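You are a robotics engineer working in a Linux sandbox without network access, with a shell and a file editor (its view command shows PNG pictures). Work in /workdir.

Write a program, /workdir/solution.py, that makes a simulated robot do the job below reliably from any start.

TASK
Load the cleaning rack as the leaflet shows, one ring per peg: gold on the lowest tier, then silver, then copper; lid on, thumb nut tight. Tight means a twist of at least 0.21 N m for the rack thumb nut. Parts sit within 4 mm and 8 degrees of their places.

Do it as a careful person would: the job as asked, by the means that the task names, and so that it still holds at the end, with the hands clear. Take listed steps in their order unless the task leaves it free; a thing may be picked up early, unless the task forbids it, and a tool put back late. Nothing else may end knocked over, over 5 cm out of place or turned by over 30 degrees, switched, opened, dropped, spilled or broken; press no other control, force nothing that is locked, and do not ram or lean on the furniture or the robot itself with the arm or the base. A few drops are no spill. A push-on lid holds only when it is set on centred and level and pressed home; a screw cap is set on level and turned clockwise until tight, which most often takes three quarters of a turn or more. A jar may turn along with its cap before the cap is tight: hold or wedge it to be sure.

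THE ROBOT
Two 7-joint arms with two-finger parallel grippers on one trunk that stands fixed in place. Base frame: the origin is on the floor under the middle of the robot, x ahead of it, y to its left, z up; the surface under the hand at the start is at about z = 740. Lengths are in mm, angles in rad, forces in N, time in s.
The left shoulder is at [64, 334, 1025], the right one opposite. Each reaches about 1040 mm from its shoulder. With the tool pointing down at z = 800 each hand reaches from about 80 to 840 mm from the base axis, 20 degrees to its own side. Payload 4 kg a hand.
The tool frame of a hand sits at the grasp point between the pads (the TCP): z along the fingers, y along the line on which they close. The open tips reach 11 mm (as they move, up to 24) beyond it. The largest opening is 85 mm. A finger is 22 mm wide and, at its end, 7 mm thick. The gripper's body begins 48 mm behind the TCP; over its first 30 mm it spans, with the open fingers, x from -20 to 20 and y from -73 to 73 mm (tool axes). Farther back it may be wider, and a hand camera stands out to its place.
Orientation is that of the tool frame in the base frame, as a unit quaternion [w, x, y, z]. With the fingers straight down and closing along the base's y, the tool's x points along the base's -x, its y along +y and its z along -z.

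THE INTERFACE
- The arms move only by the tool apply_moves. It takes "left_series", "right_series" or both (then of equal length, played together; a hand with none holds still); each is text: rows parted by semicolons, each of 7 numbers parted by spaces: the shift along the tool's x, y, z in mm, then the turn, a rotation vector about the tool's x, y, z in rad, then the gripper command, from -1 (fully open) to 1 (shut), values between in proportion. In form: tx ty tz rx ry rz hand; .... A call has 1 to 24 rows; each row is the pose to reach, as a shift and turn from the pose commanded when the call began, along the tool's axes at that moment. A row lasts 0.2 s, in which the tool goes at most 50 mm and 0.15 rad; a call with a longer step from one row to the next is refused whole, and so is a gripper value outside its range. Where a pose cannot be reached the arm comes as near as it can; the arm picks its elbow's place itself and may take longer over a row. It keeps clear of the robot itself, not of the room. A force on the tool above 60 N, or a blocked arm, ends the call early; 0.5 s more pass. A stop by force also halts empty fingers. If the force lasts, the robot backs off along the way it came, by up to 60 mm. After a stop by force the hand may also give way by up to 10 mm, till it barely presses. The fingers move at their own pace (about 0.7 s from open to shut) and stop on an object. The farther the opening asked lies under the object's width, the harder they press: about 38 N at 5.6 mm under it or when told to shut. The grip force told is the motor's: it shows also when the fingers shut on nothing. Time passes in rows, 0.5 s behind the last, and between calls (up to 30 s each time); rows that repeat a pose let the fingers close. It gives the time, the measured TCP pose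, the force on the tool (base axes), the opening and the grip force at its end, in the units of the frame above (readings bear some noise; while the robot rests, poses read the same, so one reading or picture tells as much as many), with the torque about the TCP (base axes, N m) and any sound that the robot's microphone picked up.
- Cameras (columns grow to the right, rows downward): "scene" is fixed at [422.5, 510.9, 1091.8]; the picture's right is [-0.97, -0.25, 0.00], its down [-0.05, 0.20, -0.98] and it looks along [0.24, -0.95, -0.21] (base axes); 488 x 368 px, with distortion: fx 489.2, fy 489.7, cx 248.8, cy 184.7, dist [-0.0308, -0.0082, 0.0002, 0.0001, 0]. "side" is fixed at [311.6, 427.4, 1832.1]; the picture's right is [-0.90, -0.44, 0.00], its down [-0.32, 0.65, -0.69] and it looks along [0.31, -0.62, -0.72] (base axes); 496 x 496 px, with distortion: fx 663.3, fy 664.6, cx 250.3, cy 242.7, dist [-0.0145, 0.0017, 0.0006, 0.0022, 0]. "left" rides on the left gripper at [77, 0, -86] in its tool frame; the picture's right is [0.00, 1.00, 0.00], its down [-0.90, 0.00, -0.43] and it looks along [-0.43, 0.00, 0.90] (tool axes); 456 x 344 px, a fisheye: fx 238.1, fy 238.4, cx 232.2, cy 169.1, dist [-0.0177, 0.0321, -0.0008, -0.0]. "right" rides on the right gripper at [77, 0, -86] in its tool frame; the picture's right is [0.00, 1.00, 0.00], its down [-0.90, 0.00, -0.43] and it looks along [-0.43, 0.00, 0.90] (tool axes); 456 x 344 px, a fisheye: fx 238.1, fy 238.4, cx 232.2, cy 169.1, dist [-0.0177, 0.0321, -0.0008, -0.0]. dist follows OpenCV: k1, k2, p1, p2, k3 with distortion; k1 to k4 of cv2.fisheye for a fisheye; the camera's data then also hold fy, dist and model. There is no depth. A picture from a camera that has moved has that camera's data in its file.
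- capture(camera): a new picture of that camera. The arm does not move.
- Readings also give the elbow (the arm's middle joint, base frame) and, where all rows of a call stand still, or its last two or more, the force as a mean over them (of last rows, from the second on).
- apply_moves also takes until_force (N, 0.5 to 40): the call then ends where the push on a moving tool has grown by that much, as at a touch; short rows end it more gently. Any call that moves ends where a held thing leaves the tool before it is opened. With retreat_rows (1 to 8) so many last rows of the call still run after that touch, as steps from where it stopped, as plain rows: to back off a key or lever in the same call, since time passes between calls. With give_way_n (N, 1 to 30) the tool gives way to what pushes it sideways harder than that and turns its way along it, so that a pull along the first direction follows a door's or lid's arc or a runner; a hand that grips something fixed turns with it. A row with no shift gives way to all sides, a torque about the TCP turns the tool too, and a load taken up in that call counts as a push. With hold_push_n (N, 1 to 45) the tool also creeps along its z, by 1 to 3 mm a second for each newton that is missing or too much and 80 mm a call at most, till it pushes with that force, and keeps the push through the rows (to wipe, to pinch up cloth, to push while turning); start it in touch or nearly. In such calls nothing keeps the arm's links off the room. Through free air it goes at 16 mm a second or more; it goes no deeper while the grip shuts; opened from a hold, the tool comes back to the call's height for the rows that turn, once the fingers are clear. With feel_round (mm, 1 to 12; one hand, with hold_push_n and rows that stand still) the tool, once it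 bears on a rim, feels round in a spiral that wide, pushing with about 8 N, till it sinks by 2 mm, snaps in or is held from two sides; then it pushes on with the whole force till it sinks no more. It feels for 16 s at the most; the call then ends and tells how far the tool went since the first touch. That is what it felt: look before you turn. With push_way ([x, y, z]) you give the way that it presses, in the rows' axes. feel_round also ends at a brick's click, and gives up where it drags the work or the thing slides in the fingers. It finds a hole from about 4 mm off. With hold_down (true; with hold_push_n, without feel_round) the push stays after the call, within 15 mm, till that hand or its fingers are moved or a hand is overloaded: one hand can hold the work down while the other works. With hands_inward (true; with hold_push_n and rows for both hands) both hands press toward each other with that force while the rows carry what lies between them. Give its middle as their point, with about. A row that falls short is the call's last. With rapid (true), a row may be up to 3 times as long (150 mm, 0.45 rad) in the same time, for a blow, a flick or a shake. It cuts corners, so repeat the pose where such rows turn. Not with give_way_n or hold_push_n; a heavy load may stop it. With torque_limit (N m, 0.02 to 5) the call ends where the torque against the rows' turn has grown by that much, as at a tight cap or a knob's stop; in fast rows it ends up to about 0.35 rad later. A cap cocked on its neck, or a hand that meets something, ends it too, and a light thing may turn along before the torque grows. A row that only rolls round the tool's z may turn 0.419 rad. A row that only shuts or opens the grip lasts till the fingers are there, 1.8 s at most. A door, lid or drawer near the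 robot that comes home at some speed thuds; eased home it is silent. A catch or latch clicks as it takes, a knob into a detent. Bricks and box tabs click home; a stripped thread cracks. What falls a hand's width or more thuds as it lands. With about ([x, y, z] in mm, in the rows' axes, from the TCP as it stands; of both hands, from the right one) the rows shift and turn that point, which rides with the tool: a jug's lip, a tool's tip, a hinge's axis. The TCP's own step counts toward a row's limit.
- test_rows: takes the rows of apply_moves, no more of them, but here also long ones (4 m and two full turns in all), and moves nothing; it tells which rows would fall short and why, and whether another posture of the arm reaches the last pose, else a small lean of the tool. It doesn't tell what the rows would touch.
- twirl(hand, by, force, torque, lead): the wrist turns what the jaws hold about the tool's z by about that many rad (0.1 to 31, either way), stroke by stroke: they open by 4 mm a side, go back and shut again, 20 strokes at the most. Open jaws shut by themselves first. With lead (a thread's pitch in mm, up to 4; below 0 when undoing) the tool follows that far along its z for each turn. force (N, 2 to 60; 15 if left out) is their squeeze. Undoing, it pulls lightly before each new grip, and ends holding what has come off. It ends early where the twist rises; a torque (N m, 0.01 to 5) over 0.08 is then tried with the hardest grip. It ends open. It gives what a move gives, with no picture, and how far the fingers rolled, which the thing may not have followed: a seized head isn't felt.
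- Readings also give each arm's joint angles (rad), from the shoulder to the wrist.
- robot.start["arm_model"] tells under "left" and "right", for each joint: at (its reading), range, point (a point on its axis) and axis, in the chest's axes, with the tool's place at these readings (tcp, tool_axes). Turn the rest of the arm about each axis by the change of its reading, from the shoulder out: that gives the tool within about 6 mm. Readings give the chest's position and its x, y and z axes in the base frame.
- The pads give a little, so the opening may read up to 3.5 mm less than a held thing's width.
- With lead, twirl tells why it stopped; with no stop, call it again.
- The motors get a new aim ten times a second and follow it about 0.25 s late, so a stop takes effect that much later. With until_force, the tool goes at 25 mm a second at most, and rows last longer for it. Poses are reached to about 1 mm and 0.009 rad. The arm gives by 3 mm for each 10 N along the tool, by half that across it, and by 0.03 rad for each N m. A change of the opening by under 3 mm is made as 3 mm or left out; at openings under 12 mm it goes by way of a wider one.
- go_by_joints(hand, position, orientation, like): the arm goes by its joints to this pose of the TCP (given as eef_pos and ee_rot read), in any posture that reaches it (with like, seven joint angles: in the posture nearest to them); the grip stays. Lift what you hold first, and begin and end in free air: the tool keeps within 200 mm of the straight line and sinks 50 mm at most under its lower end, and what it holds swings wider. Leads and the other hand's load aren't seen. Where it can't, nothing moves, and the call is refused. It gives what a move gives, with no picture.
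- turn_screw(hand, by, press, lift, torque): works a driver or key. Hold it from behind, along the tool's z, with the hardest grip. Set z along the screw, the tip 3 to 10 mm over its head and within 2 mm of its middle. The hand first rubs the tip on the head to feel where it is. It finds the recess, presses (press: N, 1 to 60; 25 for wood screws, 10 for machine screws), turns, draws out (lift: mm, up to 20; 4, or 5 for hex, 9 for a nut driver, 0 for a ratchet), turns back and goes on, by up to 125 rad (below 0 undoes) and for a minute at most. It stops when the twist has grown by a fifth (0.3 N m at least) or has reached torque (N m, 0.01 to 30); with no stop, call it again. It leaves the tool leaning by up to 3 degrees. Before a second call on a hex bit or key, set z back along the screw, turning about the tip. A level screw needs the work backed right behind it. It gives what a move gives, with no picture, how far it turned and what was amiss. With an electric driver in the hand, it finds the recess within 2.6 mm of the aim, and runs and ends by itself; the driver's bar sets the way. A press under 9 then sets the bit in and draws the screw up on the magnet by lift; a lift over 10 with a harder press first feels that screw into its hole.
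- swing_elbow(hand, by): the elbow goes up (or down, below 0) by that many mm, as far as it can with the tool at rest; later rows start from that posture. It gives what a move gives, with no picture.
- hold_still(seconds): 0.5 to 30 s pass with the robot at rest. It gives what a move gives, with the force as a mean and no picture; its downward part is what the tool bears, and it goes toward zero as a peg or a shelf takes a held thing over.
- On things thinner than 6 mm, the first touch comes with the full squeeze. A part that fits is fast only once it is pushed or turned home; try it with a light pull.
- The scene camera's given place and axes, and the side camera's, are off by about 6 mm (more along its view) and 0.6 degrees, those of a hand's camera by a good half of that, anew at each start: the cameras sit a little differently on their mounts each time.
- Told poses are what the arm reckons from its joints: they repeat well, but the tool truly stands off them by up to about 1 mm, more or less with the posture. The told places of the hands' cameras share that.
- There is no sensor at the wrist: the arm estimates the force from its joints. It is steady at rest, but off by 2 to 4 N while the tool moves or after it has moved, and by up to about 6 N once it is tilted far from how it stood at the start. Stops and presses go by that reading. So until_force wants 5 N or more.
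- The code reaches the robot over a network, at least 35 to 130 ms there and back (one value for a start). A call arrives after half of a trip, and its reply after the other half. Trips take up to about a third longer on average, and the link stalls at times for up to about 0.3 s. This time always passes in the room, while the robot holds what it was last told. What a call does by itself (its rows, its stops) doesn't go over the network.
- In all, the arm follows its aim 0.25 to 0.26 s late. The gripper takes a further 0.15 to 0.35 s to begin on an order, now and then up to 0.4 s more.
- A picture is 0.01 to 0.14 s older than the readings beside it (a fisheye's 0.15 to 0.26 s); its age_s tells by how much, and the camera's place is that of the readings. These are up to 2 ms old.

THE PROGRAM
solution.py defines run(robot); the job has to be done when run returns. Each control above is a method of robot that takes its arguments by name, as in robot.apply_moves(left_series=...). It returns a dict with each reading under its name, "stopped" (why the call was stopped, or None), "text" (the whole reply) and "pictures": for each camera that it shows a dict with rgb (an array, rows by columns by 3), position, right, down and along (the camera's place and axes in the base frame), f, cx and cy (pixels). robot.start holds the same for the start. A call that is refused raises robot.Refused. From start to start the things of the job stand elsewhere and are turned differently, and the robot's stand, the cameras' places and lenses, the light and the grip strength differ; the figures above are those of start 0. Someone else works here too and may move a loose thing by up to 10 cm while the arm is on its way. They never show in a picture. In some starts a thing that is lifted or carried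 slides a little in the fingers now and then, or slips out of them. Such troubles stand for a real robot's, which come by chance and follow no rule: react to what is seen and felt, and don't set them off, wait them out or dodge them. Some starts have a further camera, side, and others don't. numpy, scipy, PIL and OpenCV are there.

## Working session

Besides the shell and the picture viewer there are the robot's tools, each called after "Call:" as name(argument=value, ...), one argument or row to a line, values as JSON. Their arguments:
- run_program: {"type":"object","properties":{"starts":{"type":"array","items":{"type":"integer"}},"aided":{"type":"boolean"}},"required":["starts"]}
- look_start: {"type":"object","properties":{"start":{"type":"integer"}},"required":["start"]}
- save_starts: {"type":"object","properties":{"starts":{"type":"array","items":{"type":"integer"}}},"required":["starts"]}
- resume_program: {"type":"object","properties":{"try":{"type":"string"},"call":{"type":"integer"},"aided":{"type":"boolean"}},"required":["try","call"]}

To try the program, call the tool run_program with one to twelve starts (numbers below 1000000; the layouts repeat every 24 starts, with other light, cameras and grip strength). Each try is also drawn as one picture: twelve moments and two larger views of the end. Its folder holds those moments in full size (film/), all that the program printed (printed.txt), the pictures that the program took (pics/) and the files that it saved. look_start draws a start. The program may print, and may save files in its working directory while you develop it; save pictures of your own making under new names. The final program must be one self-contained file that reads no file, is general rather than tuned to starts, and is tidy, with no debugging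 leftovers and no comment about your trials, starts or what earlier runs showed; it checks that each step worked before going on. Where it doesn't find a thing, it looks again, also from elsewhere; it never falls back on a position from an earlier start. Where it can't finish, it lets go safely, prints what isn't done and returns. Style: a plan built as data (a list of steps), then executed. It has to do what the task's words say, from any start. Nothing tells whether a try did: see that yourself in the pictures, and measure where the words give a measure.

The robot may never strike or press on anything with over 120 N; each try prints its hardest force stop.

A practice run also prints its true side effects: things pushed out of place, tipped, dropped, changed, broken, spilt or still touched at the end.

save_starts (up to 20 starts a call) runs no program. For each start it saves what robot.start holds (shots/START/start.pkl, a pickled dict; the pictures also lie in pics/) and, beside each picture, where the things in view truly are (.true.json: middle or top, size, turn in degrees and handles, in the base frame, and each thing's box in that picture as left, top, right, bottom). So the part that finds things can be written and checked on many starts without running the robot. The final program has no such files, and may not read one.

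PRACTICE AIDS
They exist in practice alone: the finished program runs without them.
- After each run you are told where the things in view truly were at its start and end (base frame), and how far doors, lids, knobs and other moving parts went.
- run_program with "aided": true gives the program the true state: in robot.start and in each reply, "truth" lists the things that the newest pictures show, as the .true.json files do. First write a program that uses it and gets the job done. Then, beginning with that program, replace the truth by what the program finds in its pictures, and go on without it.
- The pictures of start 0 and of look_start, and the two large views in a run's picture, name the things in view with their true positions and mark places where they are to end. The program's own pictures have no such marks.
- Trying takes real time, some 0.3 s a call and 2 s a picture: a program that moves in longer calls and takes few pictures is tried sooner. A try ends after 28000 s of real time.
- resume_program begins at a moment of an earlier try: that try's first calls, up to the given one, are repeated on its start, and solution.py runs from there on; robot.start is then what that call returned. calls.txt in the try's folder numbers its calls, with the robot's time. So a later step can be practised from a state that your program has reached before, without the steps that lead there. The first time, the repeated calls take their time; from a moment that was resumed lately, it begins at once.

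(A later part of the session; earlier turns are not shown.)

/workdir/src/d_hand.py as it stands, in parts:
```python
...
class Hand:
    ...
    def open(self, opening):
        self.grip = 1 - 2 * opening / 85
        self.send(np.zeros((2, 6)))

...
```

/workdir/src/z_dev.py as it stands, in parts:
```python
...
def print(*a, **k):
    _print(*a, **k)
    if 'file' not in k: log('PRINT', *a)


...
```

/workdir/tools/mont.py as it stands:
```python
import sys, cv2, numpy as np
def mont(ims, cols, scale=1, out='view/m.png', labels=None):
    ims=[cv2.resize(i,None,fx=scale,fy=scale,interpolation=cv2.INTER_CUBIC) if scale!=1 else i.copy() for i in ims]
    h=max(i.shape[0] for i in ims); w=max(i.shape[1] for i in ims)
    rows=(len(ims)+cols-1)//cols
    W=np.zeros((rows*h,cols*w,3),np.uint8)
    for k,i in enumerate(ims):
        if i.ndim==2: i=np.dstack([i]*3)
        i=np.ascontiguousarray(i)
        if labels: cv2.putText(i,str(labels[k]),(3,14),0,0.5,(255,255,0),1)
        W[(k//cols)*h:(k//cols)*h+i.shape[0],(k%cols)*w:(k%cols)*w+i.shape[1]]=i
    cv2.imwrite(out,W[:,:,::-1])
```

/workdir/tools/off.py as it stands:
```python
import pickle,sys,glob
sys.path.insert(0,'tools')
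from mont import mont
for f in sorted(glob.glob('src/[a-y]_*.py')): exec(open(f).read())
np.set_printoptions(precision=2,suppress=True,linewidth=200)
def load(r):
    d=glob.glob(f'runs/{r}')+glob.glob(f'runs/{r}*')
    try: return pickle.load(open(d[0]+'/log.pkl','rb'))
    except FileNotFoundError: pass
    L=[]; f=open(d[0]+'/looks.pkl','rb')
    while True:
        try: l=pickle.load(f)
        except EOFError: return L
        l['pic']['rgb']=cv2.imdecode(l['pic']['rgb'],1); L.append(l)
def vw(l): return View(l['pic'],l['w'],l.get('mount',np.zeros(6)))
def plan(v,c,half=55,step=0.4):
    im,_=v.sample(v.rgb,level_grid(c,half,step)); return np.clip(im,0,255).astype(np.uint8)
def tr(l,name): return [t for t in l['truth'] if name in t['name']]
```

```bash
cd /workdir; cat src/b_view.py
```

```text
class View:
    """A picture of the hand's fisheye camera, with its mount error taken out."""

    def __init__(self, picture, opening, mount):
        self.rgb = picture['rgb'].astype(np.float32)
        self.blue = self.rgb[..., 2] - self.rgb[..., 0]
        self.grey = self.rgb.mean(2)
        self.focal = np.array([picture['f'], picture.get('fy', picture['f'])])
        self.middle = np.array([picture['cx'], picture['cy']])
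        self.dist = np.r_[picture['dist'][3::-1], 1.0]
        self.told_place = np.array(picture['position'], float)
        u, _, vt = np.linalg.svd(np.array([picture[k] for k in ('right', 'down', 'along')]).T)
        self.told_axes = u @ vt
        self.remount(mount)
        self.clear = self._unhidden(opening)

    def remount(self, mount):
        self.mount, self.place = mount, self.told_place + self.told_axes @ mount[:3]
        self.axes = self.told_axes @ turn(mount[3:])
        return self

    def pixel(self, points):
        q = (np.asarray(points, float) - self.place) @ self.axes
        side = np.hypot(q[..., 0], q[..., 1]) + 1e-9
        angle = np.arctan2(side, q[..., 2])
        return q[..., :2] * (angle * np.polyval(self.dist, angle ** 2) / side)[..., None] * self.focal + self.middle

    def _unhidden(self, opening):
        """Mask of the pixels that neither the gripper nor the lens rim covers."""
        tool = self.told_axes @ np.array([[0, 1, 0], [-0.902, 0, -0.431], [-0.431, 0, 0.902]])
        tcp = self.told_place - tool @ CAMERA
        half, tip = opening / 2, tip_reach(opening)
        hulls = [[(x, y, z) for x in (-20, 20) for y in (-30, 0, 30) for z in (-52, -100)]]
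        for s in (-1, 1):
            hulls.append([(x, s * y, z) for x in (-11, 11) for y, z in
                          ((half, tip), (half + 8, tip), (half, tip - 40), (half + 15, tip - 40))])
            hulls.append([(x, s * y, z) for x in (-19, 19) for y, z in
                          ((half + 1, tip - 40), (half + 25, tip - 43), (6, -70), (62, -70))])
        hidden = np.zeros(self.grey.shape, np.uint8)
        for hull in hulls:
            cv2.fillConvexPoly(hidden, cv2.convexHull(self.pixel(tcp + np.array(hull) @ tool.T).astype(np.int32)), 1)
        rows, columns = np.indices(hidden.shape)
        hidden[np.hypot(columns - self.middle[0], rows - self.middle[1]) > 1.08 * self.focal[0]] = 1
        return 1.0 - cv2.dilate(hidden, np.ones((5, 5), np.uint8)).astype(np.float32)

    def sample(self, image, points):
        """Values of the image at a 2D array of points, and which of them are in sight."""
        uv = self.pixel(points).astype(np.float32)
        return (cv2.remap(image, uv, None, cv2.INTER_CUBIC, borderMode=cv2.BORDER_REPLICATE),
                cv2.remap(self.clear, uv, None, cv2.INTER_LINEAR) > 0.99)

    def grain(self, point):
        """Size of a pixel at that point."""
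        return np.linalg.norm(point - self.place) / self.focal[0]

    def slant(self, point):
        """The line of sight through the point, per unit of height."""
        return (point - self.place) / (point[2] - self.place[2])


def level_grid(centre, half, step):
    line = np.arange(-half, half + step / 2, step)
    x, y = np.meshgrid(line, line)
    return np.asarray(centre) + np.stack([x, y, np.zeros_like(x)], -1)


def find_circles(view, image, centre, reach, radii, count=1):
    """Level circles near the centre, best first, as (middle, share of the outline that is an edge)."""
    step = min(0.8 * view.grain(centre), max(radii) / 8)
    grid = level_grid(centre, reach + max(radii) + 3 * step, step)
    plan, seen = view.sample(image, grid)
    plan = cv2.GaussianBlur(plan, (0, 0), 0.8)
    gx, gy = (np.atleast_3d(cv2.Sobel(plan, -1, *way, scale=1 / 8)) for way in ((1, 0), (0, 1)))
    seen = cv2.erode(seen.astype(np.float32), np.ones((3, 3)))
    weight = seen / ((gx * gx + gy * gy).mean(2) + 1.5 ** 2)
    offsets = level_grid(np.zeros(3), (int(max(radii) / step) + 2) * step, step)
    distance, angle = np.hypot(offsets[..., 0], offsets[..., 1]), np.arctan2(offsets[..., 1], offsets[..., 0])
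    band = sum(np.exp(-((distance - r) / step) ** 2) / r for r in radii).astype(np.float32)
    band /= band.sum()

    def gather(field, kernel):
        return cv2.filter2D(field, -1, kernel.astype(np.float32), borderType=cv2.BORDER_CONSTANT)

    score = (gather((gx * gx - gy * gy).mean(2) * weight, band * np.cos(2 * angle))
             + gather((2 * gx * gy).mean(2) * weight, band * np.sin(2 * angle))) / np.maximum(gather(seen, band), 0.6)
    score[np.hypot(grid[..., 0] - centre[0], grid[..., 1] - centre[1]) > reach] = -1
    found = []
    for _ in range(count):
        best = np.unravel_index(score.argmax(), score.shape)
        found.append((grid[best], float(score[best])))
        cv2.circle(score, best[::-1], int(1.5 * max(radii) / step), -1, -1)
    return found


def fit_circle(view, image, centre, radii, reach=2.0):
    """Refines a level circle; gives its middle, how much larger it is, and the share of the outline that fits."""
    grain = view.grain(centre)
    ways = spoke(np.arange(0.0, 360.0, 4.0))
    terms = np.c_[ways[:, :2], np.ones(len(ways))]
    grown = 0.0
    for window in (max(reach, 2 * grain), 2 * grain, 1.5 * grain):
        offsets = np.linspace(-window, window, 33)
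        strength, seen = 0.0, True
        for radius in radii:
            points = centre + (radius + grown + offsets)[None, :, None] * ways[:, None]
            (outer, a), (inner, b) = (view.sample(image, points + s * grain * ways[:, None]) for s in (0.6, -0.6))
            strength = strength + np.linalg.norm(np.atleast_3d(outer - inner), axis=2)
            seen = seen & (a & b).all(1)
        peak = strength.argmax(1)
        good = seen & (peak > 0) & (peak < len(offsets) - 1) & (strength.max(1) > 4)
        if good.sum() < 12:
            return centre, grown, 0.0
        trust = good * np.sqrt(np.minimum(strength.max(1) / np.median(strength.max(1)[good]), 1.5))
        miss = offsets[peak]
        for scale in (4.0, 2.0, 1.0, 0.7, 0.5, 0.5):
            w = trust / np.sqrt(1 + (miss / (scale * grain)) ** 4)
            shift = np.linalg.lstsq(np.r_[terms * w[:, None], 0.1 * np.eye(3)], np.r_[offsets[peak] * w, 0, 0, 0], None)[0]
            miss = offsets[peak] - terms @ shift
        centre, grown = centre + at(shift, 0), grown + shift[2]
    return centre, grown, float((good & (np.abs(miss) < 0.6 * grain)).sum() / max(seen.sum(), 0.5 * len(ways)))


def standing_out(view, image, spots, surroundings, rank):
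    """For each row of spots, the share that is brighter than the surrounding point of that rank."""
    value, seen = view.sample(image, spots)
    lead = (value - np.sort([view.sample(image, points)[0] for points in surroundings], 0)[rank]).clip(0)
    return (lead / (lead + 6) * seen).sum(1) / np.maximum(seen.sum(1), seen.shape[1] / 2)


def peg_bearing(view, centre):
    """Bearing of a peg on the tier's plate, by its drain holes, its ribs and its pegs' light tips."""
    angles, thirds, blur = np.arange(0.0, 120.0, 0.5), np.array([0, 120, 240]), 1.2 * view.grain(centre)
    ways = spoke(np.arange(0, 360, 45))
    holes = np.stack([centre + radius * spoke(angles + angle) for radius, angle in TIER_HOLES], 1)
    pegs = centre + PEG_ORBIT * spoke(angles[:, None] + thirds)
    along = angles[:, None] + np.repeat(thirds + 60, 12)
    ribs = centre + UP + np.tile(np.linspace(14, 42, 12), 3)[:, None] * spoke(along)
    score = (standing_out(view, -view.blue, holes, [holes + (2 + blur) * way for way in ways], -2)
             + 0.7 * standing_out(view, view.grey, ribs, [ribs + (1.2 + blur) * spoke(along + a) for a in (-90, 90)], -1)
             + 0.3 * standing_out(view, view.grey, pegs + (PEG_HEIGHT - PLATE) * UP, [pegs + 6 * (UP + way) for way in ways], 4))
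    offsets = wrap(angles - angles[score.argmax()], 120)
    near = np.maximum(score - 0.7 * score.max(), 0) * (np.abs(offsets) < 4)
    return angles[score.argmax()] + near @ offsets / (near.sum() + 1e-9)


def colours(view, centre, inner, outer):
    """Colours of a level band round the centre; a single black one if it is hidden."""
    values, seen = view.sample(view.rgb, centre + np.linspace(inner, outer, 6)[:, None, None] * spoke(np.arange(0, 360, 6.0)))
    return values[seen].clip(0) if seen.mean() > 0.25 else np.zeros((1, 3))


def tint(view, centre, inner, outer):
    return np.median(colours(view, centre, inner, outer), 0)


def blueness(view, centre, inner, outer, percentile=75):
    band = colours(view, centre, inner, outer) + 1
    return np.percentile(np.log(band[:, 2] / band[:, 0]), percentile)


def ridge(view, centre, inner, outer):
    """Share of a level band that stands out both from what lies inside it and from what lies round it."""
    radii = (inner + outer) / 2 + np.array([-1, 0, 1]) * (0.62 * (outer - inner) + 1.3 * view.grain(centre))
    (inside, band, around), seen = view.sample(view.rgb, centre + radii[:, None, None] * spoke(np.arange(0, 360, 6.0)))
    contrast = np.sqrt(((band - inside) * (band - around)).sum(1).clip(0))[seen.all(0)]
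    return float((contrast / (contrast + 8)).sum() / max(len(contrast), 36))
```

```bash
cd /workdir; python3 tools/build.py; cat tools/summ.py | head -30
```

```text
dev 1207 lines
import pickle, json, glob, numpy as np
for i in range(24):
    s=pickle.load(open(f'shots/{i}/start.pkl','rb'))
    th={}
    for f in glob.glob(f'shots/{i}/pics/*.true.json'):
        for t in json.load(open(f))['things']:
            th[(t['name'],tuple(t['centre']))]=t
    g=lambda n:[ (int(t['centre'][0]),int(t['centre'][1])) for t in th.values() if n in t['name']]
    odd=[(t['name'],t['centre'],t['tilt']) for t in th.values() if 'ring' in t['name'] and (t['centre'][2]!=760 or t['tilt'])]
    print(i,'side' in s['pictures'],'R',[int(x) for x in s['right_eef_pos']],'L',[int(x) for x in s['left_eef_pos']],'st',g('stand'),'ti',g('tier'),'lid',g('lid'),'nut',g('nut'),'g',g('gold')[:1],len(g('ring')),odd, [t['foot_top_z'][0] for t in th.values() if 'stand' in t['name']])
```

Call:
run_program(
  starts=[1008,1009,1011,1012,1013,1015,1016,1017,1019,1021,1023,1025],
  aided=true,
)

```text
start 1008: the program ran to its end; ended at 1015 s after 557 calls; force stops 0; side effects: none; picture: runs/037_start1008/film.png
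truly, at the start (base frame, mm): cleaning rack stand middle [784.0, -379.0, 807.0], turned 85.0 degrees; peg tier middle [579.0, -580.0, 756.0], turned -89.0 degrees; plain gold ring middle [640.0, -178.0, 760.0], turned -90.0 degrees; plain gold ring middle [696.0, -282.0, 760.0], turned -88.0 degrees; plain gold ring middle [750.0, -230.0, 760.0], turned -90.0 degrees; peg tier middle [705.0, -545.0, 756.0], turned -65.0 degrees; plain silver ring middle [640.0, -230.0, 760.0], turned -90.0 degrees; plain silver ring middle [695.0, -178.0, 760.0], turned -90.0 degrees; plain silver ring middle [750.0, -282.0, 760.0], turned -90.0 degrees; peg tier middle [820.0, -545.0, 756.0], turned -40.0 degrees; plain copper ring middle [640.0, -282.0, 760.0], turned -90.0 degrees; plain copper ring middle [695.0, -230.0, 760.0], turned -90.0 degrees; plain copper ring middle [750.0, -178.0, 760.0], turned -90.0 degrees; rack lid middle [635.0, -384.0, 749.0], turned 94.0 degrees; rack thumb nut middle [568.0, -275.0, 749.0], turned -124.0 degrees; transformer cover middle [565.0, -720.0, 766.0], turned -90.0 degrees
truly, at the end (base frame, mm): cleaning rack stand middle [741.0, -380.0, 807.0], turned 75.0 degrees; peg tier middle [741.0, -380.0, 829.0], turned -165.0 degrees; plain gold ring middle [732.0, -349.0, 759.0], turned -161.0 degrees; plain gold ring middle [719.0, -403.0, 759.0], turned -46.0 degrees; plain gold ring middle [772.0, -387.0, 759.0], turned 73.0 degrees; peg tier middle [741.0, -380.0, 798.0], turned -164.0 degrees; plain silver ring middle [732.0, -350.0, 790.0], turned -160.0 degrees; plain silver ring middle [771.0, -387.0, 790.0], turned 20.0 degrees; plain silver ring middle [720.0, -402.0, 790.0], turned -43.0 degrees; peg tier middle [741.0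, -380.0, 767.0], turned -164.0 degrees; plain copper ring middle [772.0, -387.0, 821.0], turned 35.0 degrees; plain copper ring middle [719.0, -403.0, 821.0], turned -94.0 degrees; plain copper ring middle [733.0, -350.0, 821.0], turned 152.0 degrees; rack lid middle [741.0, -380.0, 853.0], turned 75.0 degrees; rack thumb nut middle [741.0, -380.0, 871.0], turned 155.0 degrees; rouge bar middle [585.0, -65.0, 767.0], turned -96.0 degrees
thumb nut on the rod: not yet (no loose nut can be taken)
The rack is loaded and the nut took 0.32 N m.

start 1009: the program ran to its end; ended at 939 s after 496 calls; force stops 0; side effects: none; picture: runs/037_start1009/film.png
truly, at the start (base frame, mm): cleaning rack stand middle [732.0, -424.0, 807.0], turned -86.0 degrees; peg tier middle [565.0, -580.0, 756.0], turned 45.0 degrees; plain gold ring middle [640.0, -228.0, 760.0], turned -90.0 degrees; plain gold ring middle [695.0, -332.0, 760.0], turned -90.0 degrees; plain gold ring middle [750.0, -280.0, 760.0], turned -90.0 degrees; peg tier middle [705.0, -595.0, 756.0], turned -65.0 degrees; plain silver ring middle [640.0, -280.0, 760.0], turned -90.0 degrees; plain silver ring middle [695.0, -228.0, 760.0], turned -90.0 degrees; plain silver ring middle [750.0, -332.0, 760.0], turned -90.0 degrees; peg tier middle [820.0, -595.0, 756.0], turned -40.0 degrees; plain copper ring middle [640.0, -332.0, 760.0], turned -90.0 degrees; plain copper ring middle [695.0, -280.0, 760.0], turned -90.0 degrees; plain copper ring middle [750.0, -228.0, 760.0], turned -90.0 degrees; rack lid middle [569.0, -430.0, 749.0], turned -94.0 degrees; rack thumb nut middle [832.0, -380.0, 749.0], turned -30.0 degrees; rouge bar middle [585.0, -115.0, 767.0], turned -96.0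 degrees
truly, at the end (base frame, mm): cleaning rack stand middle [735.0, -434.0, 807.0], turned -88.0 degrees; peg tier middle [735.0, -435.0, 829.0], turned -38.0 degrees; plain gold ring middle [766.0, -439.0, 759.0], turned 31.0 degrees; plain gold ring middle [724.0, -405.0, 759.0], turned -164.0 degrees; plain gold ring middle [715.0, -458.0, 759.0], turned -40.0 degrees; peg tier middle [735.0, -434.0, 767.0], turned -160.0 degrees; plain silver ring middle [766.0, -440.0, 790.0], turned 85.0 degrees; plain silver ring middle [724.0, -405.0, 790.0], turned -156.0 degrees; plain silver ring middle [714.0, -458.0, 790.0], turned 2.0 degrees; peg tier middle [735.0, -434.0, 798.0], turned -161.0 degrees; plain copper ring middle [716.0, -460.0, 821.0], turned 3.0 degrees; plain copper ring middle [723.0, -407.0, 821.0], turned 161.0 degrees; plain copper ring middle [766.0, -438.0, 821.0], turned 39.0 degrees; rack lid middle [735.0, -435.0, 853.0], turned -98.0 degrees; rack thumb nut middle [735.0, -434.0, 871.0], turned -2.0 degrees; rouge bar middle [585.0, -115.0, 767.0], turned -96.0 degrees
The rack is loaded and the nut took 0.33 N m.

start 1011: the program ran to its end; ended at 917 s after 470 calls; force stops 0; side effects: none; picture: runs/037_start1011/film.png
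truly, at the start (base frame, mm): cleaning rack stand middle [714.0, -352.0, 807.0], turned -75.0 degrees; peg tier middle [567.0, -548.0, 756.0], turned 100.0 degrees; plain gold ring middle [640.0, -128.0, 760.0], turned -90.0 degrees; plain gold ring middle [695.0, -232.0, 760.0], turned -90.0 degrees; plain gold ring middle [750.0, -180.0, 760.0], turned -90.0 degrees; peg tier middle [705.0, -495.0, 756.0], turned -65.0 degrees; plain silver ring middle [640.0, -180.0, 760.0], turned -90.0 degrees; plain silver ring middle [695.0, -128.0, 760.0], turned -90.0 degrees; plain silver ring middle [750.0, -232.0, 760.0], turned -90.0 degrees; peg tier middle [820.0, -495.0, 756.0], turned -40.0 degrees; plain copper ring middle [640.0, -232.0, 760.0], turned -90.0 degrees; plain copper ring middle [695.0, -180.0, 760.0], turned -90.0 degrees; plain copper ring middle [750.0, -128.0, 760.0], turned -90.0 degrees; rack lid middle [585.0, -341.0, 749.0], turned -96.0 degrees; rack thumb nut middle [575.0, -237.0, 749.0], turned -109.0 degrees; rouge bar middle [585.0, -15.0, 767.0], turned -96.0 degrees
truly, at the end (base frame, mm): cleaning rack stand middle [715.0, -355.0, 807.0], turned -76.0 degrees; peg tier middle [714.0, -355.0, 829.0], turned -35.0 degrees; plain gold ring middle [746.0, -356.0, 759.0], turned 40.0 degrees; plain gold ring middle [700.0, -328.0, 759.0], turned -155.0 degrees; plain gold ring middle [698.0, -381.0, 759.0], turned -79.0 degrees; peg tier middle [714.0, -355.0, 767.0], turned -153.0 degrees; plain silver ring middle [700.0, -328.0, 790.0], turned -145.0 degrees; plain silver ring middle [746.0, -356.0, 790.0], turned 41.0 degrees; plain silver ring middle [697.0, -382.0, 790.0], turned 9.0 degrees; peg tier middle [715.0, -355.0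, 798.0], turned -153.0 degrees; plain copper ring middle [697.0, -381.0, 821.0], turned -80.0 degrees; plain copper ring middle [701.0, -327.0, 821.0], turned 162.0 degrees; plain copper ring middle [746.0, -357.0, 821.0], turned 43.0 degrees; rack lid middle [714.0, -355.0, 853.0], turned -95.0 degrees; rack thumb nut middle [715.0, -355.0, 871.0], turned 170.0 degrees; transformer cover middle [565.0, -670.0, 766.0], turned -90.0 degrees
thumb nut on the rod: not yet (no loose nut can be taken)
The rack is loaded and the nut took 0.36 N m.

start 1012: the program ran to its end; ended at 920 s after 482 calls; force stops 0; side effects: none; picture: runs/037_start1012/film.png
truly, at the start (base frame, mm): cleaning rack stand middle [782.0, -314.0, 807.0], turned 100.0 degrees; peg tier middle [540.0, -540.0, 756.0], turned 131.0 degrees; plain gold ring middle [640.0, -128.0, 760.0], turned -90.0 degrees; plain gold ring middle [695.0, -232.0, 760.0], turned -90.0 degrees; plain gold ring middle [730.0, -176.0, 756.0], turned -93.0 degrees; peg tier middle [688.0, -446.0, 756.0], turned -72.0 degrees; plain silver ring middle [640.0, -180.0, 760.0], turned -90.0 degrees; plain silver ring middle [695.0, -128.0, 760.0], turned -90.0 degrees; plain silver ring middle [750.0, -232.0, 760.0], turned -90.0 degrees; peg tier middle [820.0, -495.0, 756.0], turned -40.0 degrees; plain copper ring middle [640.0, -232.0, 760.0], turned -90.0 degrees; plain copper ring middle [695.0, -180.0, 760.0], turned -90.0 degrees; plain copper ring middle [750.0, -128.0, 760.0], turned -90.0 degrees; rack lid middle [538.0, -312.0, 749.0], turned -62.0 degrees; rack thumb nut middle [551.0, -196.0, 749.0], turned 115.0 degrees; transformer cover middle [565.0, -670.0, 766.0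], turned -90.0 degrees
truly, at the end (base frame, mm): cleaning rack stand middle [742.0, -324.0, 807.0], turned 100.0 degrees; peg tier middle [742.0, -323.0, 829.0], turned -26.0 degrees; plain gold ring middle [774.0, -322.0, 759.0], turned 93.0 degrees; plain gold ring middle [729.0, -352.0, 759.0], turned -29.0 degrees; plain gold ring middle [726.0, -298.0, 759.0], turned -160.0 degrees; peg tier middle [743.0, -323.0, 798.0], turned -26.0 degrees; plain silver ring middle [726.0, -298.0, 790.0], turned -142.0 degrees; plain silver ring middle [774.0, -322.0, 790.0], turned 46.0 degrees; plain silver ring middle [729.0, -351.0, 790.0], turned 16.0 degrees; peg tier middle [742.0, -324.0, 767.0], turned 93.0 degrees; plain copper ring middle [729.0, -350.0, 821.0], turned -71.0 degrees; plain copper ring middle [774.0, -322.0, 821.0], turned 92.0 degrees; plain copper ring middle [726.0, -298.0, 821.0], turned -162.0 degrees; rack lid middle [743.0, -323.0, 853.0], turned -86.0 degrees; rack thumb nut middle [742.0, -324.0, 871.0], turned 62.0 degrees; transformer cover middle [565.0, -670.0, 766.0], turned -90.0 degrees
tier 2 on the rod: not yet (the tier is not where it was)
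The rack is loaded and the nut took 0.34 N m.

start 1013: the program ran to its end; ended at 864 s after 452 calls; force stops 0; side effects: none; picture: runs/037_start1013/film.png
truly, at the start (base frame, mm): cleaning rack stand middle [690.0, -449.0, 807.0], turned -8.0 degrees; peg tier middle [567.0, -646.0, 756.0], turned -51.0 degrees; plain gold ring middle [640.0, -228.0, 760.0], turned -90.0 degrees; plain gold ring middle [695.0, -332.0, 760.0], turned -90.0 degrees; plain gold ring middle [750.0, -280.0, 760.0], turned -90.0 degrees; peg tier middle [808.0, -469.0, 756.0], turned -90.0 degrees; plain silver ring middle [640.0, -280.0, 760.0], turned -90.0 degrees; plain silver ring middle [695.0, -228.0, 760.0], turned -90.0 degrees; plain silver ring middle [750.0, -332.0, 760.0], turned -90.0 degrees; peg tier middle [762.0, -648.0, 756.0], turned 20.0 degrees; plain copper ring middle [640.0, -332.0, 760.0], turned -90.0 degrees; plain copper ring middle [695.0, -279.0, 760.0], turned -88.0 degrees; plain copper ring middle [751.0, -229.0, 760.0], turned -87.0 degrees; rack lid middle [570.0, -448.0, 749.0], turned 6.0 degrees; rack thumb nut middle [565.0, -236.0, 749.0], turned 60.0 degrees; rouge bar middle [585.0, -115.0, 767.0], turned -96.0 degrees
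truly, at the end (base frame, mm): cleaning rack stand middle [683.0, -447.0, 807.0], turned -17.0 degrees; peg tier middle [683.0, -446.0, 829.0], turned 75.0 degrees; plain gold ring middle [713.0, -456.0, 759.0], turned 75.0 degrees; plain gold ring middle [676.0, -417.0, 759.0], turned -172.0 degrees; plain gold ring middle [660.0, -467.0, 759.0], turned -48.0 degrees; peg tier middle [682.0, -447.0, 767.0], turned -169.0 degrees; plain silver ring middle [712.0, -455.0, 790.0], turned 77.0 degrees; plain silver ring middle [660.0, -468.0, 790.0], turned -92.0 degrees; plain silver ring middle [673.0, -417.0, 790.0], turned -123.0 degrees; peg tier middle [682.0, -446.0, 798.0], turned -165.0 degrees; plain copper ring middle [674.0, -416.0, 821.0], turned -120.0 degrees; plain copper ring middle [660.0, -468.0, 821.0], turned 1.0 degrees; plain copper ring middle [713.0, -455.0, 821.0], turned 42.0 degrees; rack lid middle [683.0, -447.0, 853.0], turned 15.0 degrees; rack thumb nut middle [683.0, -447.0, 871.0], turned 1.0 degrees; rouge bar middle [585.0, -115.0, 767.0], turned -96.0 degrees
The rack is loaded and the nut took 0.32 N m.

start 1015: the program ran to its end; ended at 889 s after 455 calls; force stops 0; side effects: none; picture: runs/037_start1015/film.png
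truly, at the start (base frame, mm): cleaning rack stand middle [676.0, -356.0, 807.0], turned -100.0 degrees; peg tier middle [556.0, -538.0, 756.0], turned -142.0 degrees; plain gold ring middle [640.0, -128.0, 760.0], turned -90.0 degrees; plain gold ring middle [695.0, -232.0, 760.0], turned -90.0 degrees; plain gold ring middle [749.0, -180.0, 760.0], turned -121.0 degrees; peg tier middle [692.0, -487.0, 756.0], turned -72.0 degrees; plain silver ring middle [640.0, -180.0, 760.0], turned -90.0 degrees; plain silver ring middle [695.0, -128.0, 760.0], turned -90.0 degrees; plain silver ring middle [750.0, -232.0, 760.0], turned -90.0 degrees; peg tier middle [820.0, -495.0, 756.0], turned -40.0 degrees; plain copper ring middle [640.0, -232.0, 760.0], turned -90.0 degrees; plain copper ring middle [695.0, -180.0, 760.0], turned -90.0 degrees; plain copper ring middle [750.0, -130.0, 760.0], turned -99.0 degrees; rack lid middle [539.0, -341.0, 749.0], turned 19.0 degrees; rack thumb nut middle [841.0, -263.0, 749.0], turned -113.0 degrees; transformer cover middle [565.0, -670.0, 766.0], turned -90.0 degrees
truly, at the end (base frame, mm): cleaning rack stand middle [730.0, -370.0, 807.0], turned -107.0 degrees; peg tier middle [730.0, -370.0, 829.0], turned 82.0 degrees; plain gold ring middle [710.0, -394.0, 759.0], turned -87.0 degrees; plain gold ring middle [718.0, -340.0, 759.0], turned -161.0 degrees; plain gold ring middle [761.0, -373.0, 759.0], turned 49.0 degrees; peg tier middle [730.0, -369.0, 767.0], turned -159.0 degrees; plain silver ring middle [720.0, -339.0, 790.0], turned -157.0 degrees; plain silver ring middle [761.0, -374.0, 790.0], turned 81.0 degrees; plain silver ring middle [710.0, -393.0, 790.0], turned -42.0 degrees; peg tier middle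 [730.0, -369.0, 798.0], turned -160.0 degrees; plain copper ring middle [712.0, -393.0, 821.0], turned -80.0 degrees; plain copper ring middle [719.0, -342.0, 821.0], turned 158.0 degrees; plain copper ring middle [761.0, -373.0, 821.0], turned 31.0 degrees; rack lid middle [730.0, -369.0, 853.0], turned 22.0 degrees; rack thumb nut middle [730.0, -370.0, 871.0], turned -137.0 degrees; transformer cover middle [565.0, -670.0, 766.0], turned -90.0 degrees
The rack is loaded and the nut took 0.36 N m.

start 1016: the program ran to its end; ended at 965 s after 492 calls; force stops 0; side effects: none; picture: runs/037_start1016/film.png
truly, at the start (base frame, mm): cleaning rack stand middle [707.0, -356.0, 807.0], turned 9.0 degrees; peg tier middle [567.0, -422.0, 756.0], turned -119.0 degrees; plain gold ring middle [640.0, -128.0, 760.0], turned -90.0 degrees; plain gold ring middle [695.0, -232.0, 760.0], turned -90.0 degrees; plain gold ring middle [750.0, -180.0, 760.0], turned -90.0 degrees; peg tier middle [705.0, -495.0, 756.0], turned -65.0 degrees; plain silver ring middle [640.0, -180.0, 760.0], turned -90.0 degrees; plain silver ring middle [695.0, -128.0, 760.0], turned -90.0 degrees; plain silver ring middle [750.0, -232.0, 760.0], turned -90.0 degrees; peg tier middle [820.0, -495.0, 756.0], turned -40.0 degrees; plain copper ring middle [640.0, -232.0, 760.0], turned -90.0 degrees; plain copper ring middle [695.0, -181.0, 760.0], turned -72.0 degrees; plain copper ring middle [750.0, -128.0, 760.0], turned -90.0 degrees; rack lid middle [542.0, -263.0, 749.0], turned 155.0 degrees; rack thumb nut middle [819.0, -264.0, 749.0], turned 101.0 degrees; rouge bar middle [585.0, -15.0, 767.0], turned -96.0 degrees
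truly, at the end (base frame, mm): cleaning rack stand middle [706.0, -356.0, 807.0], turned 9.0 degrees; peg tier middle [706.0, -356.0, 798.0], turned -35.0 degrees; plain gold ring middle [692.0, -328.0, 759.0], turned -150.0 degrees; plain gold ring middle [737.0, -359.0, 759.0], turned 84.0 degrees; plain gold ring middle [689.0, -382.0, 759.0], turned -34.0 degrees; peg tier middle [706.0, -356.0, 767.0], turned 87.0 degrees; plain silver ring middle [687.0, -381.0, 790.0], turned -84.0 degrees; plain silver ring middle [693.0, -327.0, 790.0], turned 159.0 degrees; plain silver ring middle [738.0, -358.0, 790.0], turned 98.0 degrees; peg tier middle [706.0, -356.0, 829.0], turned -152.0 degrees; plain copper ring middle [738.0, -357.0, 821.0], turned 47.0 degrees; plain copper ring middle [692.0, -329.0, 821.0], turned -171.0 degrees; plain copper ring middle [690.0, -382.0, 821.0], turned -74.0 degrees; rack lid middle [706.0, -356.0, 853.0], turned 88.0 degrees; rack thumb nut middle [706.0, -356.0, 871.0], turned 104.0 degrees; transformer cover middle [565.0, -670.0, 766.0], turned -90.0 degrees
lid on: not yet (no loose lid can be taken)
The rack is loaded and the nut took 0.33 N m.

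start 1017: the program ran to its end; ended at 922 s after 482 calls; force stops 0; side effects: none; picture: runs/037_start1017/film.png
truly, at the start (base frame, mm): cleaning rack stand middle [757.0, -442.0, 807.0], turned 154.0 degrees; peg tier middle [561.0, -591.0, 756.0], turned -94.0 degrees; plain gold ring middle [640.0, -228.0, 760.0], turned -90.0 degrees; plain gold ring middle [695.0, -332.0, 760.0], turned -90.0 degrees; plain gold ring middle [750.0, -280.0, 760.0], turned -90.0 degrees; peg tier middle [691.0, -603.0, 756.0], turned -69.0 degrees; plain silver ring middle [640.0, -280.0, 760.0], turned -90.0 degrees; plain silver ring middle [695.0, -228.0, 760.0], turned -90.0 degrees; plain silver ring middle [750.0, -332.0, 760.0], turned -90.0 degrees; peg tier middle [820.0, -595.0, 756.0], turned -40.0 degrees; plain copper ring middle [640.0, -332.0, 760.0], turned -90.0 degrees; plain copper ring middle [695.0, -280.0, 760.0], turned -90.0 degrees; plain copper ring middle [750.0, -228.0, 760.0], turned -90.0 degrees; rack lid middle [564.0, -417.0, 749.0], turned -10.0 degrees; rack thumb nut middle [550.0, -308.0, 749.0], turned -71.0 degrees; rouge bar middle [585.0, -115.0, 767.0], turned -96.0 degrees
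truly, at the end (base frame, mm): cleaning rack stand middle [737.0, -436.0, 807.0], turned 145.0 degrees; peg tier middle [737.0, -435.0, 829.0], turned 70.0 degrees; plain gold ring middle [767.0, -445.0, 759.0], turned 75.0 degrees; plain gold ring middle [730.0, -406.0, 759.0], turned -168.0 degrees; plain gold ring middle [714.0, -457.0, 759.0], turned -45.0 degrees; peg tier middle [737.0, -436.0, 798.0], turned 70.0 degrees; plain silver ring middle [766.0, -447.0, 790.0], turned 72.0 degrees; plain silver ring middle [732.0, -404.0, 790.0], turned -168.0 degrees; plain silver ring middle [713.0, -456.0, 790.0], turned -9.0 degrees; peg tier middle [737.0, -436.0, 767.0], turned -167.0 degrees; plain copper ring middle [767.0, -447.0, 821.0], turned 66.0 degrees; plain copper ring middle [732.0, -404.0, 821.0], turned 145.0 degrees; plain copper ring middle [713.0, -455.0, 821.0], turned -95.0 degrees; rack lid middle [737.0, -436.0, 853.0], turned -50.0 degrees; rack thumb nut middle [737.0, -436.0, 871.0], turned -118.0 degrees; rouge bar middle [585.0, -115.0, 767.0], turned -96.0 degrees
The rack is loaded and the nut took 0.28 N m.

start 1019: the program ran to its end; ended at 897 s after 455 calls; force stops 0; side effects: none; picture: runs/037_start1019/film.png
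truly, at the start (base frame, mm): cleaning rack stand middle [705.0, -389.0, 807.0], turned -85.0 degrees; peg tier middle [545.0, -494.0, 756.0], turned 130.0 degrees; plain gold ring middle [640.0, -178.0, 760.0], turned -90.0 degrees; plain gold ring middle [695.0, -282.0, 760.0], turned -90.0 degrees; plain gold ring middle [750.0, -230.0, 760.0], turned -90.0 degrees; peg tier middle [691.0, -529.0, 756.0], turned -73.0 degrees; plain silver ring middle [640.0, -230.0, 760.0], turned -90.0 degrees; plain silver ring middle [695.0, -178.0, 760.0], turned -90.0 degrees; plain silver ring middle [750.0, -282.0, 760.0], turned -90.0 degrees; peg tier middle [820.0, -545.0, 756.0], turned -40.0 degrees; plain copper ring middle [640.0, -282.0, 760.0], turned -90.0 degrees; plain copper ring middle [695.0, -230.0, 760.0], turned -90.0 degrees; plain copper ring middle [750.0, -178.0, 760.0], turned -90.0 degrees; rack lid middle [553.0, -334.0, 749.0], turned 64.0 degrees; rack thumb nut middle [831.0, -374.0, 749.0], turned -70.0 degrees; rouge bar middle [585.0, -65.0, 767.0], turned -96.0 degrees
truly, at the end (base frame, mm): cleaning rack stand middle [702.0, -391.0, 807.0], turned -85.0 degrees; peg tier middle [702.0, -391.0, 798.0], turned -157.0 degrees; plain gold ring middle [690.0, -362.0, 759.0], turned 155.0 degrees; plain gold ring middle [684.0, -417.0, 759.0], turned -38.0 degrees; plain gold ring middle [733.0, -394.0, 759.0], turned 85.0 degrees; peg tier middle [702.0, -392.0, 767.0], turned -156.0 degrees; plain silver ring middle [733.0, -396.0, 790.0], turned 86.0 degrees; plain silver ring middle [683.0, -417.0, 790.0], turned -35.0 degrees; plain silver ring middle [690.0, -363.0, 790.0], turned -115.0 degrees; peg tier middle [702.0, -391.0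, 829.0], turned -158.0 degrees; plain copper ring middle [689.0, -363.0, 821.0], turned -158.0 degrees; plain copper ring middle [733.0, -396.0, 821.0], turned 41.0 degrees; plain copper ring middle [682.0, -416.0, 821.0], turned -82.0 degrees; rack lid middle [702.0, -392.0, 853.0], turned 81.0 degrees; rack thumb nut middle [702.0, -391.0, 871.0], turned -30.0 degrees; rouge bar middle [585.0, -65.0, 767.0], turned -96.0 degrees
The rack is loaded and the nut took 0.27 N m.

start 1021: the program ran to its end; ended at 1080 s after 550 calls; force stops 0; side effects: none; picture: runs/037_start1021/film.png
truly, at the start (base frame, mm): cleaning rack stand middle [685.0, -404.0, 807.0], turned 157.0 degrees; peg tier middle [571.0, -584.0, 756.0], turned 18.0 degrees; plain gold ring middle [640.0, -178.0, 760.0], turned -90.0 degrees; plain gold ring middle [695.0, -282.0, 760.0], turned -90.0 degrees; plain gold ring middle [750.0, -230.0, 760.0], turned -90.0 degrees; peg tier middle [705.0, -545.0, 756.0], turned -65.0 degrees; plain silver ring middle [640.0, -230.0, 760.0], turned -90.0 degrees; plain silver ring middle [696.0, -177.0, 760.0], turned -93.0 degrees; plain silver ring middle [750.0, -282.0, 760.0], turned -90.0 degrees; peg tier middle [829.0, -559.0, 756.0], turned 3.0 degrees; plain copper ring middle [640.0, -282.0, 760.0], turned -90.0 degrees; plain copper ring middle [695.0, -230.0, 760.0], turned -90.0 degrees; plain copper ring middle [750.0, -178.0, 760.0], turned -90.0 degrees; rack lid middle [544.0, -221.0, 749.0], turned -165.0 degrees; rack thumb nut middle [808.0, -421.0, 749.0], turned -111.0 degrees; transformer cover middle [565.0, -720.0, 766.0], turned -90.0 degrees
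truly, at the end (base frame, mm): cleaning rack stand middle [595.0, -443.0, 807.0], turned 157.0 degrees; peg tier middle [594.0, -443.0, 767.0], turned -43.0 degrees; plain gold ring middle [572.0, -466.0, 759.0], turned -46.0 degrees; plain gold ring middle [584.0, -413.0, 759.0], turned -169.0 degrees; plain gold ring middle [625.0, -450.0, 759.0], turned 80.0 degrees; peg tier middle [594.0, -443.0, 798.0], turned -163.0 degrees; plain silver ring middle [585.0, -413.0, 790.0], turned -158.0 degrees; plain silver ring middle [574.0, -466.0, 790.0], turned -41.0 degrees; plain silver ring middle [626.0, -450.0, 790.0], turned 37.0 degrees; peg tier middle [594.0, -443.0, 829.0], turned -163.0 degrees; plain copper ring middle [585.0, -413.0, 821.0], turned -164.0 degrees; plain copper ring middle [625.0, -450.0, 821.0], turned -9.0 degrees; plain copper ring middle [573.0, -466.0, 821.0], turned -39.0 degrees; rack lid middle [595.0, -443.0, 853.0], turned -164.0 degrees; rack thumb nut middle [595.0, -443.0, 871.0], turned -155.0 degrees; rouge bar middle [585.0, -65.0, 767.0], turned -96.0 degrees
gold ring 3 on its peg: not yet (no gold ring can be taken)
The rack is loaded and the nut took 0.34 N m.

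start 1023: the program ran to its end; ended at 952 s after 469 calls; force stops 0; side effects: none; picture: runs/037_start1023/film.png
truly, at the start (base frame, mm): cleaning rack stand middle [743.0, -402.0, 807.0], turned -65.0 degrees; peg tier middle [558.0, -532.0, 756.0], turned 14.0 degrees; plain gold ring middle [640.0, -178.0, 760.0], turned -90.0 degrees; plain gold ring middle [695.0, -282.0, 760.0], turned -86.0 degrees; plain gold ring middle [750.0, -230.0, 760.0], turned -90.0 degrees; peg tier middle [690.0, -552.0, 756.0], turned -73.0 degrees; plain silver ring middle [640.0, -230.0, 760.0], turned -90.0 degrees; plain silver ring middle [695.0, -178.0, 760.0], turned -90.0 degrees; plain silver ring middle [750.0, -282.0, 760.0], turned -90.0 degrees; peg tier middle [820.0, -545.0, 756.0], turned -40.0 degrees; plain copper ring middle [640.0, -282.0, 760.0], turned -90.0 degrees; plain copper ring middle [695.0, -230.0, 760.0], turned -90.0 degrees; plain copper ring middle [749.0, -178.0, 760.0], turned -95.0 degrees; rack lid middle [558.0, -380.0, 749.0], turned 156.0 degrees; rack thumb nut middle [528.0, -172.0, 749.0], turned 179.0 degrees; transformer cover middle [565.0, -720.0, 766.0], turned -90.0 degrees
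truly, at the end (base frame, mm): cleaning rack stand middle [741.0, -403.0, 807.0], turned -64.0 degrees; peg tier middle [740.0, -403.0, 829.0], turned -155.0 degrees; plain gold ring middle [723.0, -429.0, 759.0], turned -32.0 degrees; plain gold ring middle [728.0, -375.0, 759.0], turned -156.0 degrees; plain gold ring middle [772.0, -407.0, 759.0], turned 84.0 degrees; peg tier middle [740.0, -403.0, 767.0], turned 85.0 degrees; plain silver ring middle [728.0, -376.0, 790.0], turned -152.0 degrees; plain silver ring middle [773.0, -406.0, 790.0], turned 85.0 degrees; plain silver ring middle [724.0, -429.0, 790.0], turned 5.0 degrees; peg tier middle [741.0, -403.0, 798.0], turned -155.0 degrees; plain copper ring middle [722.0, -429.0, 821.0], turned -80.0 degrees; plain copper ring middle [771.0, -407.0, 821.0], turned 44.0 degrees; plain copper ring middle [728.0, -375.0, 821.0], turned -162.0 degrees; rack lid middle [740.0, -403.0, 853.0], turned 144.0 degrees; rack thumb nut middle [741.0, -403.0, 871.0], turned 128.0 degrees; rouge bar middle [585.0, -65.0, 767.0], turned -96.0 degrees
The rack is loaded and the nut took 0.32 N m.

start 1025: the program ran to its end; ended at 904 s after 457 calls; force stops 0; side effects: none; picture: runs/037_start1025/film.png
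truly, at the start (base frame, mm): cleaning rack stand middle [693.0, -359.0, 807.0], turned 176.0 degrees; peg tier middle [672.0, -528.0, 756.0], turned -98.0 degrees; plain gold ring middle [640.0, -128.0, 760.0], turned -90.0 degrees; plain gold ring middle [695.0, -232.0, 760.0], turned -90.0 degrees; plain gold ring middle [750.0, -180.0, 760.0], turned -90.0 degrees; peg tier middle [819.0, -354.0, 756.0], turned 83.0 degrees; plain silver ring middle [640.0, -180.0, 760.0], turned -90.0 degrees; plain silver ring middle [695.0, -127.0, 760.0], turned -93.0 degrees; plain silver ring middle [750.0, -232.0, 760.0], turned -90.0 degrees; peg tier middle [805.0, -534.0, 756.0], turned -52.0 degrees; plain copper ring middle [640.0, -232.0, 760.0], turned -90.0 degrees; plain copper ring middle [695.0, -180.0, 760.0], turned -90.0 degrees; plain copper ring middle [750.0, -128.0, 760.0], turned -90.0 degrees; rack lid middle [568.0, -351.0, 749.0], turned -178.0 degrees; rack thumb nut middle [559.0, -203.0, 749.0], turned -97.0 degrees; rouge bar middle [585.0, -15.0, 767.0], turned -96.0 degrees
truly, at the end (base frame, mm): cleaning rack stand middle [688.0, -353.0, 807.0], turned 173.0 degrees; peg tier middle [688.0, -352.0, 798.0], turned -156.0 degrees; plain gold ring middle [720.0, -359.0, 759.0], turned 31.0 degrees; plain gold ring middle [678.0, -325.0, 759.0], turned -161.0 degrees; plain gold ring middle [668.0, -377.0, 759.0], turned -41.0 degrees; peg tier middle [688.0, -353.0, 767.0], turned -40.0 degrees; plain silver ring middle [675.0, -324.0, 790.0], turned -150.0 degrees; plain silver ring middle [670.0, -377.0, 790.0], turned -33.0 degrees; plain silver ring middle [720.0, -355.0, 790.0], turned 92.0 degrees; peg tier middle [688.0, -353.0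, 829.0], turned -155.0 degrees; plain copper ring middle [720.0, -355.0, 821.0], turned 86.0 degrees; plain copper ring middle [675.0, -324.0, 821.0], turned 160.0 degrees; plain copper ring middle [671.0, -378.0, 821.0], turned -79.0 degrees; rack lid middle [688.0, -353.0, 853.0], turned -156.0 degrees; rack thumb nut middle [688.0, -353.0, 871.0], turned -137.0 degrees; transformer cover middle [565.0, -670.0, 766.0], turned -90.0 degrees
The rack is loaded and the nut took 0.33 N m.
```

```bash
cd /workdir; cat tools/t18.py; cat > tools/t29.py <<'E'
"""when did things truly move (first look that shows a shift > 6 mm while not held)"""
exec(open('tools/off.py').read())
for r in sys.argv[1:]:
    L=load(r); last={}; out=[]
    for l in L:
        for t in l['truth']:
            if t['name'] in('cleaning rack stand','rack lid','rack thumb nut') and t['foot_top_z'][0]<745:
                k=t['name'].split()[-1]; c=np.array(t['centre'][:2])
                if k in last and np.linalg.norm(c-last[k][0])>5: out.append('%s #%d..#%d(%s) %s->%s'%(k,last[k][1],l['call'],l['tag'],last[k][0],c))
                last[k]=(c,l['call'])
    print(r,' | '.join(out))
E
R=$(cd runs; ls -d 037*); python3 tools/t29.py $R; python3 tools/t18.py 037; grep -c . runs/037*/out.txt; grep -h "make_room\|CRASH\|REFUSED\|STRAY" runs/037*/out.txt | cut -c1-120 | head -30
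```

```text
exec(open('tools/off.py').read())
import glob
for r in sys.argv[1:]:
    L=load(r); out=[]
    for l in L:
        T={t['name']:t for t in l['truth']}
        n=T.get('rack thumb nut'); s=T.get('cleaning rack stand')
        if n and s and n['centre'][2]>860 and np.hypot(*(np.array(n['centre'])-s['centre'])[:2])<2 and n['centre'][2]<882:
            v=(l['call'],n['foot_top_z'][0],round((n['yaw']-s['yaw'])%360,1),s['yaw'])
            if not out or abs(out[-1][2]-v[2])>0.6: out.append(v)
    print(r,out)
037_start1008 stand #346..#357(inspect) [ 787. -379.]->[ 738. -379.] | nut #359..#362(pinpoint) [ 568. -275.]->[ 556. -327.]
037_start1009 stand #334..#345(inspect) [ 738. -423.]->[ 733. -435.]
037_start1011 nut #344..#347(pinpoint) [ 575. -237.]->[ 562. -156.]
037_start1012 stand #366..#377(inspect) [ 785. -314.]->[ 742. -324.]
037_start1013 
037_start1015 stand #7..#9(survey) [ 676. -356.]->[ 731. -373.]
037_start1016 lid #347..#350(pinpoint) [ 542. -263.]->[ 604. -315.]
037_start1017 stand #352..#363(inspect) [ 755. -438.]->[ 737. -438.]
037_start1019 
037_start1021 stand #7..#9(survey) [ 685. -404.]->[ 595. -437.]
037_start1023 
037_start1025 
037 [(359, 869.0, 77.0, -85.0), (453, 862.0, 55.0, -85.0)]
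runs/037_start1008/out.txt:209
runs/037_start1009/out.txt:195
runs/037_start1011/out.txt:203
runs/037_start1012/out.txt:207
runs/037_start1013/out.txt:192
runs/037_start1015/out.txt:195
runs/037_start1016/out.txt:215
runs/037_start1017/out.txt:204
runs/037_start1019/out.txt:193
runs/037_start1021/out.txt:238
runs/037_start1023/out.txt:204
runs/037_start1025/out.txt:195
  694 #357  make_room
  730 #380  make_room
  669 #345  make_room
  664 #342  make_room
  700 #366  make_room
  155 #84    REFUSED go_by_joints it found no way there; nothing moved
  703 #377  make_room
  644 #337  make_room
  668 #342  make_room
  750 #388  make_room
  682 #363  make_room
  668 #339  make_room
  862 #437  make_room
  705 #353  make_room
  663 #341  make_room
```

```bash
cd /workdir; R=$(cd runs; ls -d 037*); python3 tools/t18.py $R; grep -h "tighten" runs/037*/out.txt | cut -c1-100; grep -n -B14 -A3 "gold ring can be" runs/037_start1021/out.txt | cut -c1-190 | head -50
```

```text
037_start1008 [(400, 869.0, 112.0, 84.0), (555, 862.0, 80.0, 75.0)]
037_start1009 [(364, 869.0, 116.0, -85.0), (494, 862.0, 86.0, -88.0)]
037_start1011 [(386, 869.0, 274.0, -76.0), (468, 862.0, 246.0, -76.0)]
037_start1012 [(396, 869.0, 349.0, 101.0), (479, 862.0, 322.0, 100.0)]
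037_start1013 [(356, 869.0, 47.0, -9.0), (450, 862.0, 18.0, -17.0)]
037_start1015 [(362, 869.0, 1.0, -101.0), (453, 862.0, 330.0, -107.0)]
037_start1016 [(407, 869.0, 120.0, 9.0), (490, 862.0, 95.0, 9.0)]
037_start1017 [(385, 869.0, 121.0, 157.0), (480, 862.0, 97.0, 145.0)]
037_start1019 [(359, 869.0, 77.0, -85.0), (453, 862.0, 55.0, -85.0)]
037_start1021 [(456, 869.0, 77.0, 157.0), (548, 862.0, 48.0, 157.0)]
037_start1023 [(369, 872.0, 218.0, -64.0), (375, 869.0, 215.0, -64.0), (467, 862.0, 192.0, -64.0)]
037_start1025 [(357, 872.0, 74.0, 173.0), (363, 869.0, 73.0, 174.0), (455, 862.0, 50.0, 173.0)]
 1008 #553 tighten turns 6.75 tightness 0.32
  927 #490 tighten turns 6.36 tightness 0.33
  912 #466 tighten turns 6.08 tightness 0.36
  914 #477 tighten turns 6.09 tightness 0.34
  860 #448 tighten turns 6.17 tightness 0.32
  884 #451 tighten turns 6.13 tightness 0.36
  960 #488 tighten turns 6.09 tightness 0.33
  910 #476 tighten turns 6.14 tightness 0.28
  892 #451 tighten turns 6.13 tightness 0.27
 1076 #546 tighten turns 6.10 tightness 0.34
  946 #465 tighten turns 6.10 tightness 0.32
  900 #453 tighten turns 6.12 tightness 0.33
64-  293 #142   sight silver[ 749.  -284.1  756. ] 0.96 h1.4 t0 e[-1.  -2.1  0. ]
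65-  293 #142  pinpoint True silver[ 749.  -284.1  756. ] 1.29 h2.7 t0 e[-1.  -2.1  0. ] swing 39.91 
66-  296 #145   sight silver[ 694.8 -180.5  756. ] 0.84 h-2.4 t0 e[-1.2 -3.5  0. ]
67-  304 #148   sight silver[ 695.  -179.3  756. ] 0.96 h1.6 t0 e[-1.  -2.3  0. ]
68-  304 #148  pinpoint True silver[ 695.  -179.3  756. ] 1.27 h2.7 t0 e[-1.  -2.3  0. ] swing -20.07 
69-  308 #151   sight copper[ 638.2 -284.1  756. ] 0.80 h-1.2 t0 e[-1.8 -2.1  0. ]
70-  315 #154   sight copper[ 639.2 -283.9  756. ] 0.92 h0.8 t0 e[-0.8 -1.9  0. ]
71-  315 #154  pinpoint True copper[ 639.2 -283.9  756. ] 1.22 h2.4 t0 e[-0.8 -1.9  0. ] swing -0.08 
72-  318 #157   sight copper[ 693.8 -232.7  756. ] 0.85 h-0.6 t0 e[-1.2 -2.7  0. ]
73-  326 #160   sight copper[ 694.  -232.2  756. ] 0.95 h1.1 t0 e[-1.  -2.2  0. ]
74-  326 #160  pinpoint True copper[ 694.  -232.2  756. ] 1.06 h4.0 t0 e[-1.  -2.2  0. ] swing -5.09 
75-  329 #163   sight gold[ 749.6 -180.9  756. ] 0.84 h-1.5 t0 e[-0.4 -2.9  0. ]
76-  337 #166   sight copper[ 749.3 -180.2  756. ] 0.96 h1.7 t0 e[-0.7 -2.2  0. ]
77-  337 #166  pinpoint True copper[ 749.3 -180.2  756. ] 0.95 h0.8 t0 e[-0.7 -2.2  0. ] swing -10.06 
78:  337 #166 PRINT gold ring 3 on its peg: not yet (no gold ring can be taken)
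79-  344 #170  unwind [ -4.  16.  -1. 103.  -2.  36.   4.]
80-  359 #182  survey rack tier[ 593.3 -442.9  752. ] 1.32 h0.2 t108 e[-0.7 -1.9  0. ] ((tier, 703, -547, 1.70), (tier, 827, -561, 1.30), (lid, 543, -223, 1.10), (lid, 697, -170, 0.30), (nut
81-  359 #182 recover
```

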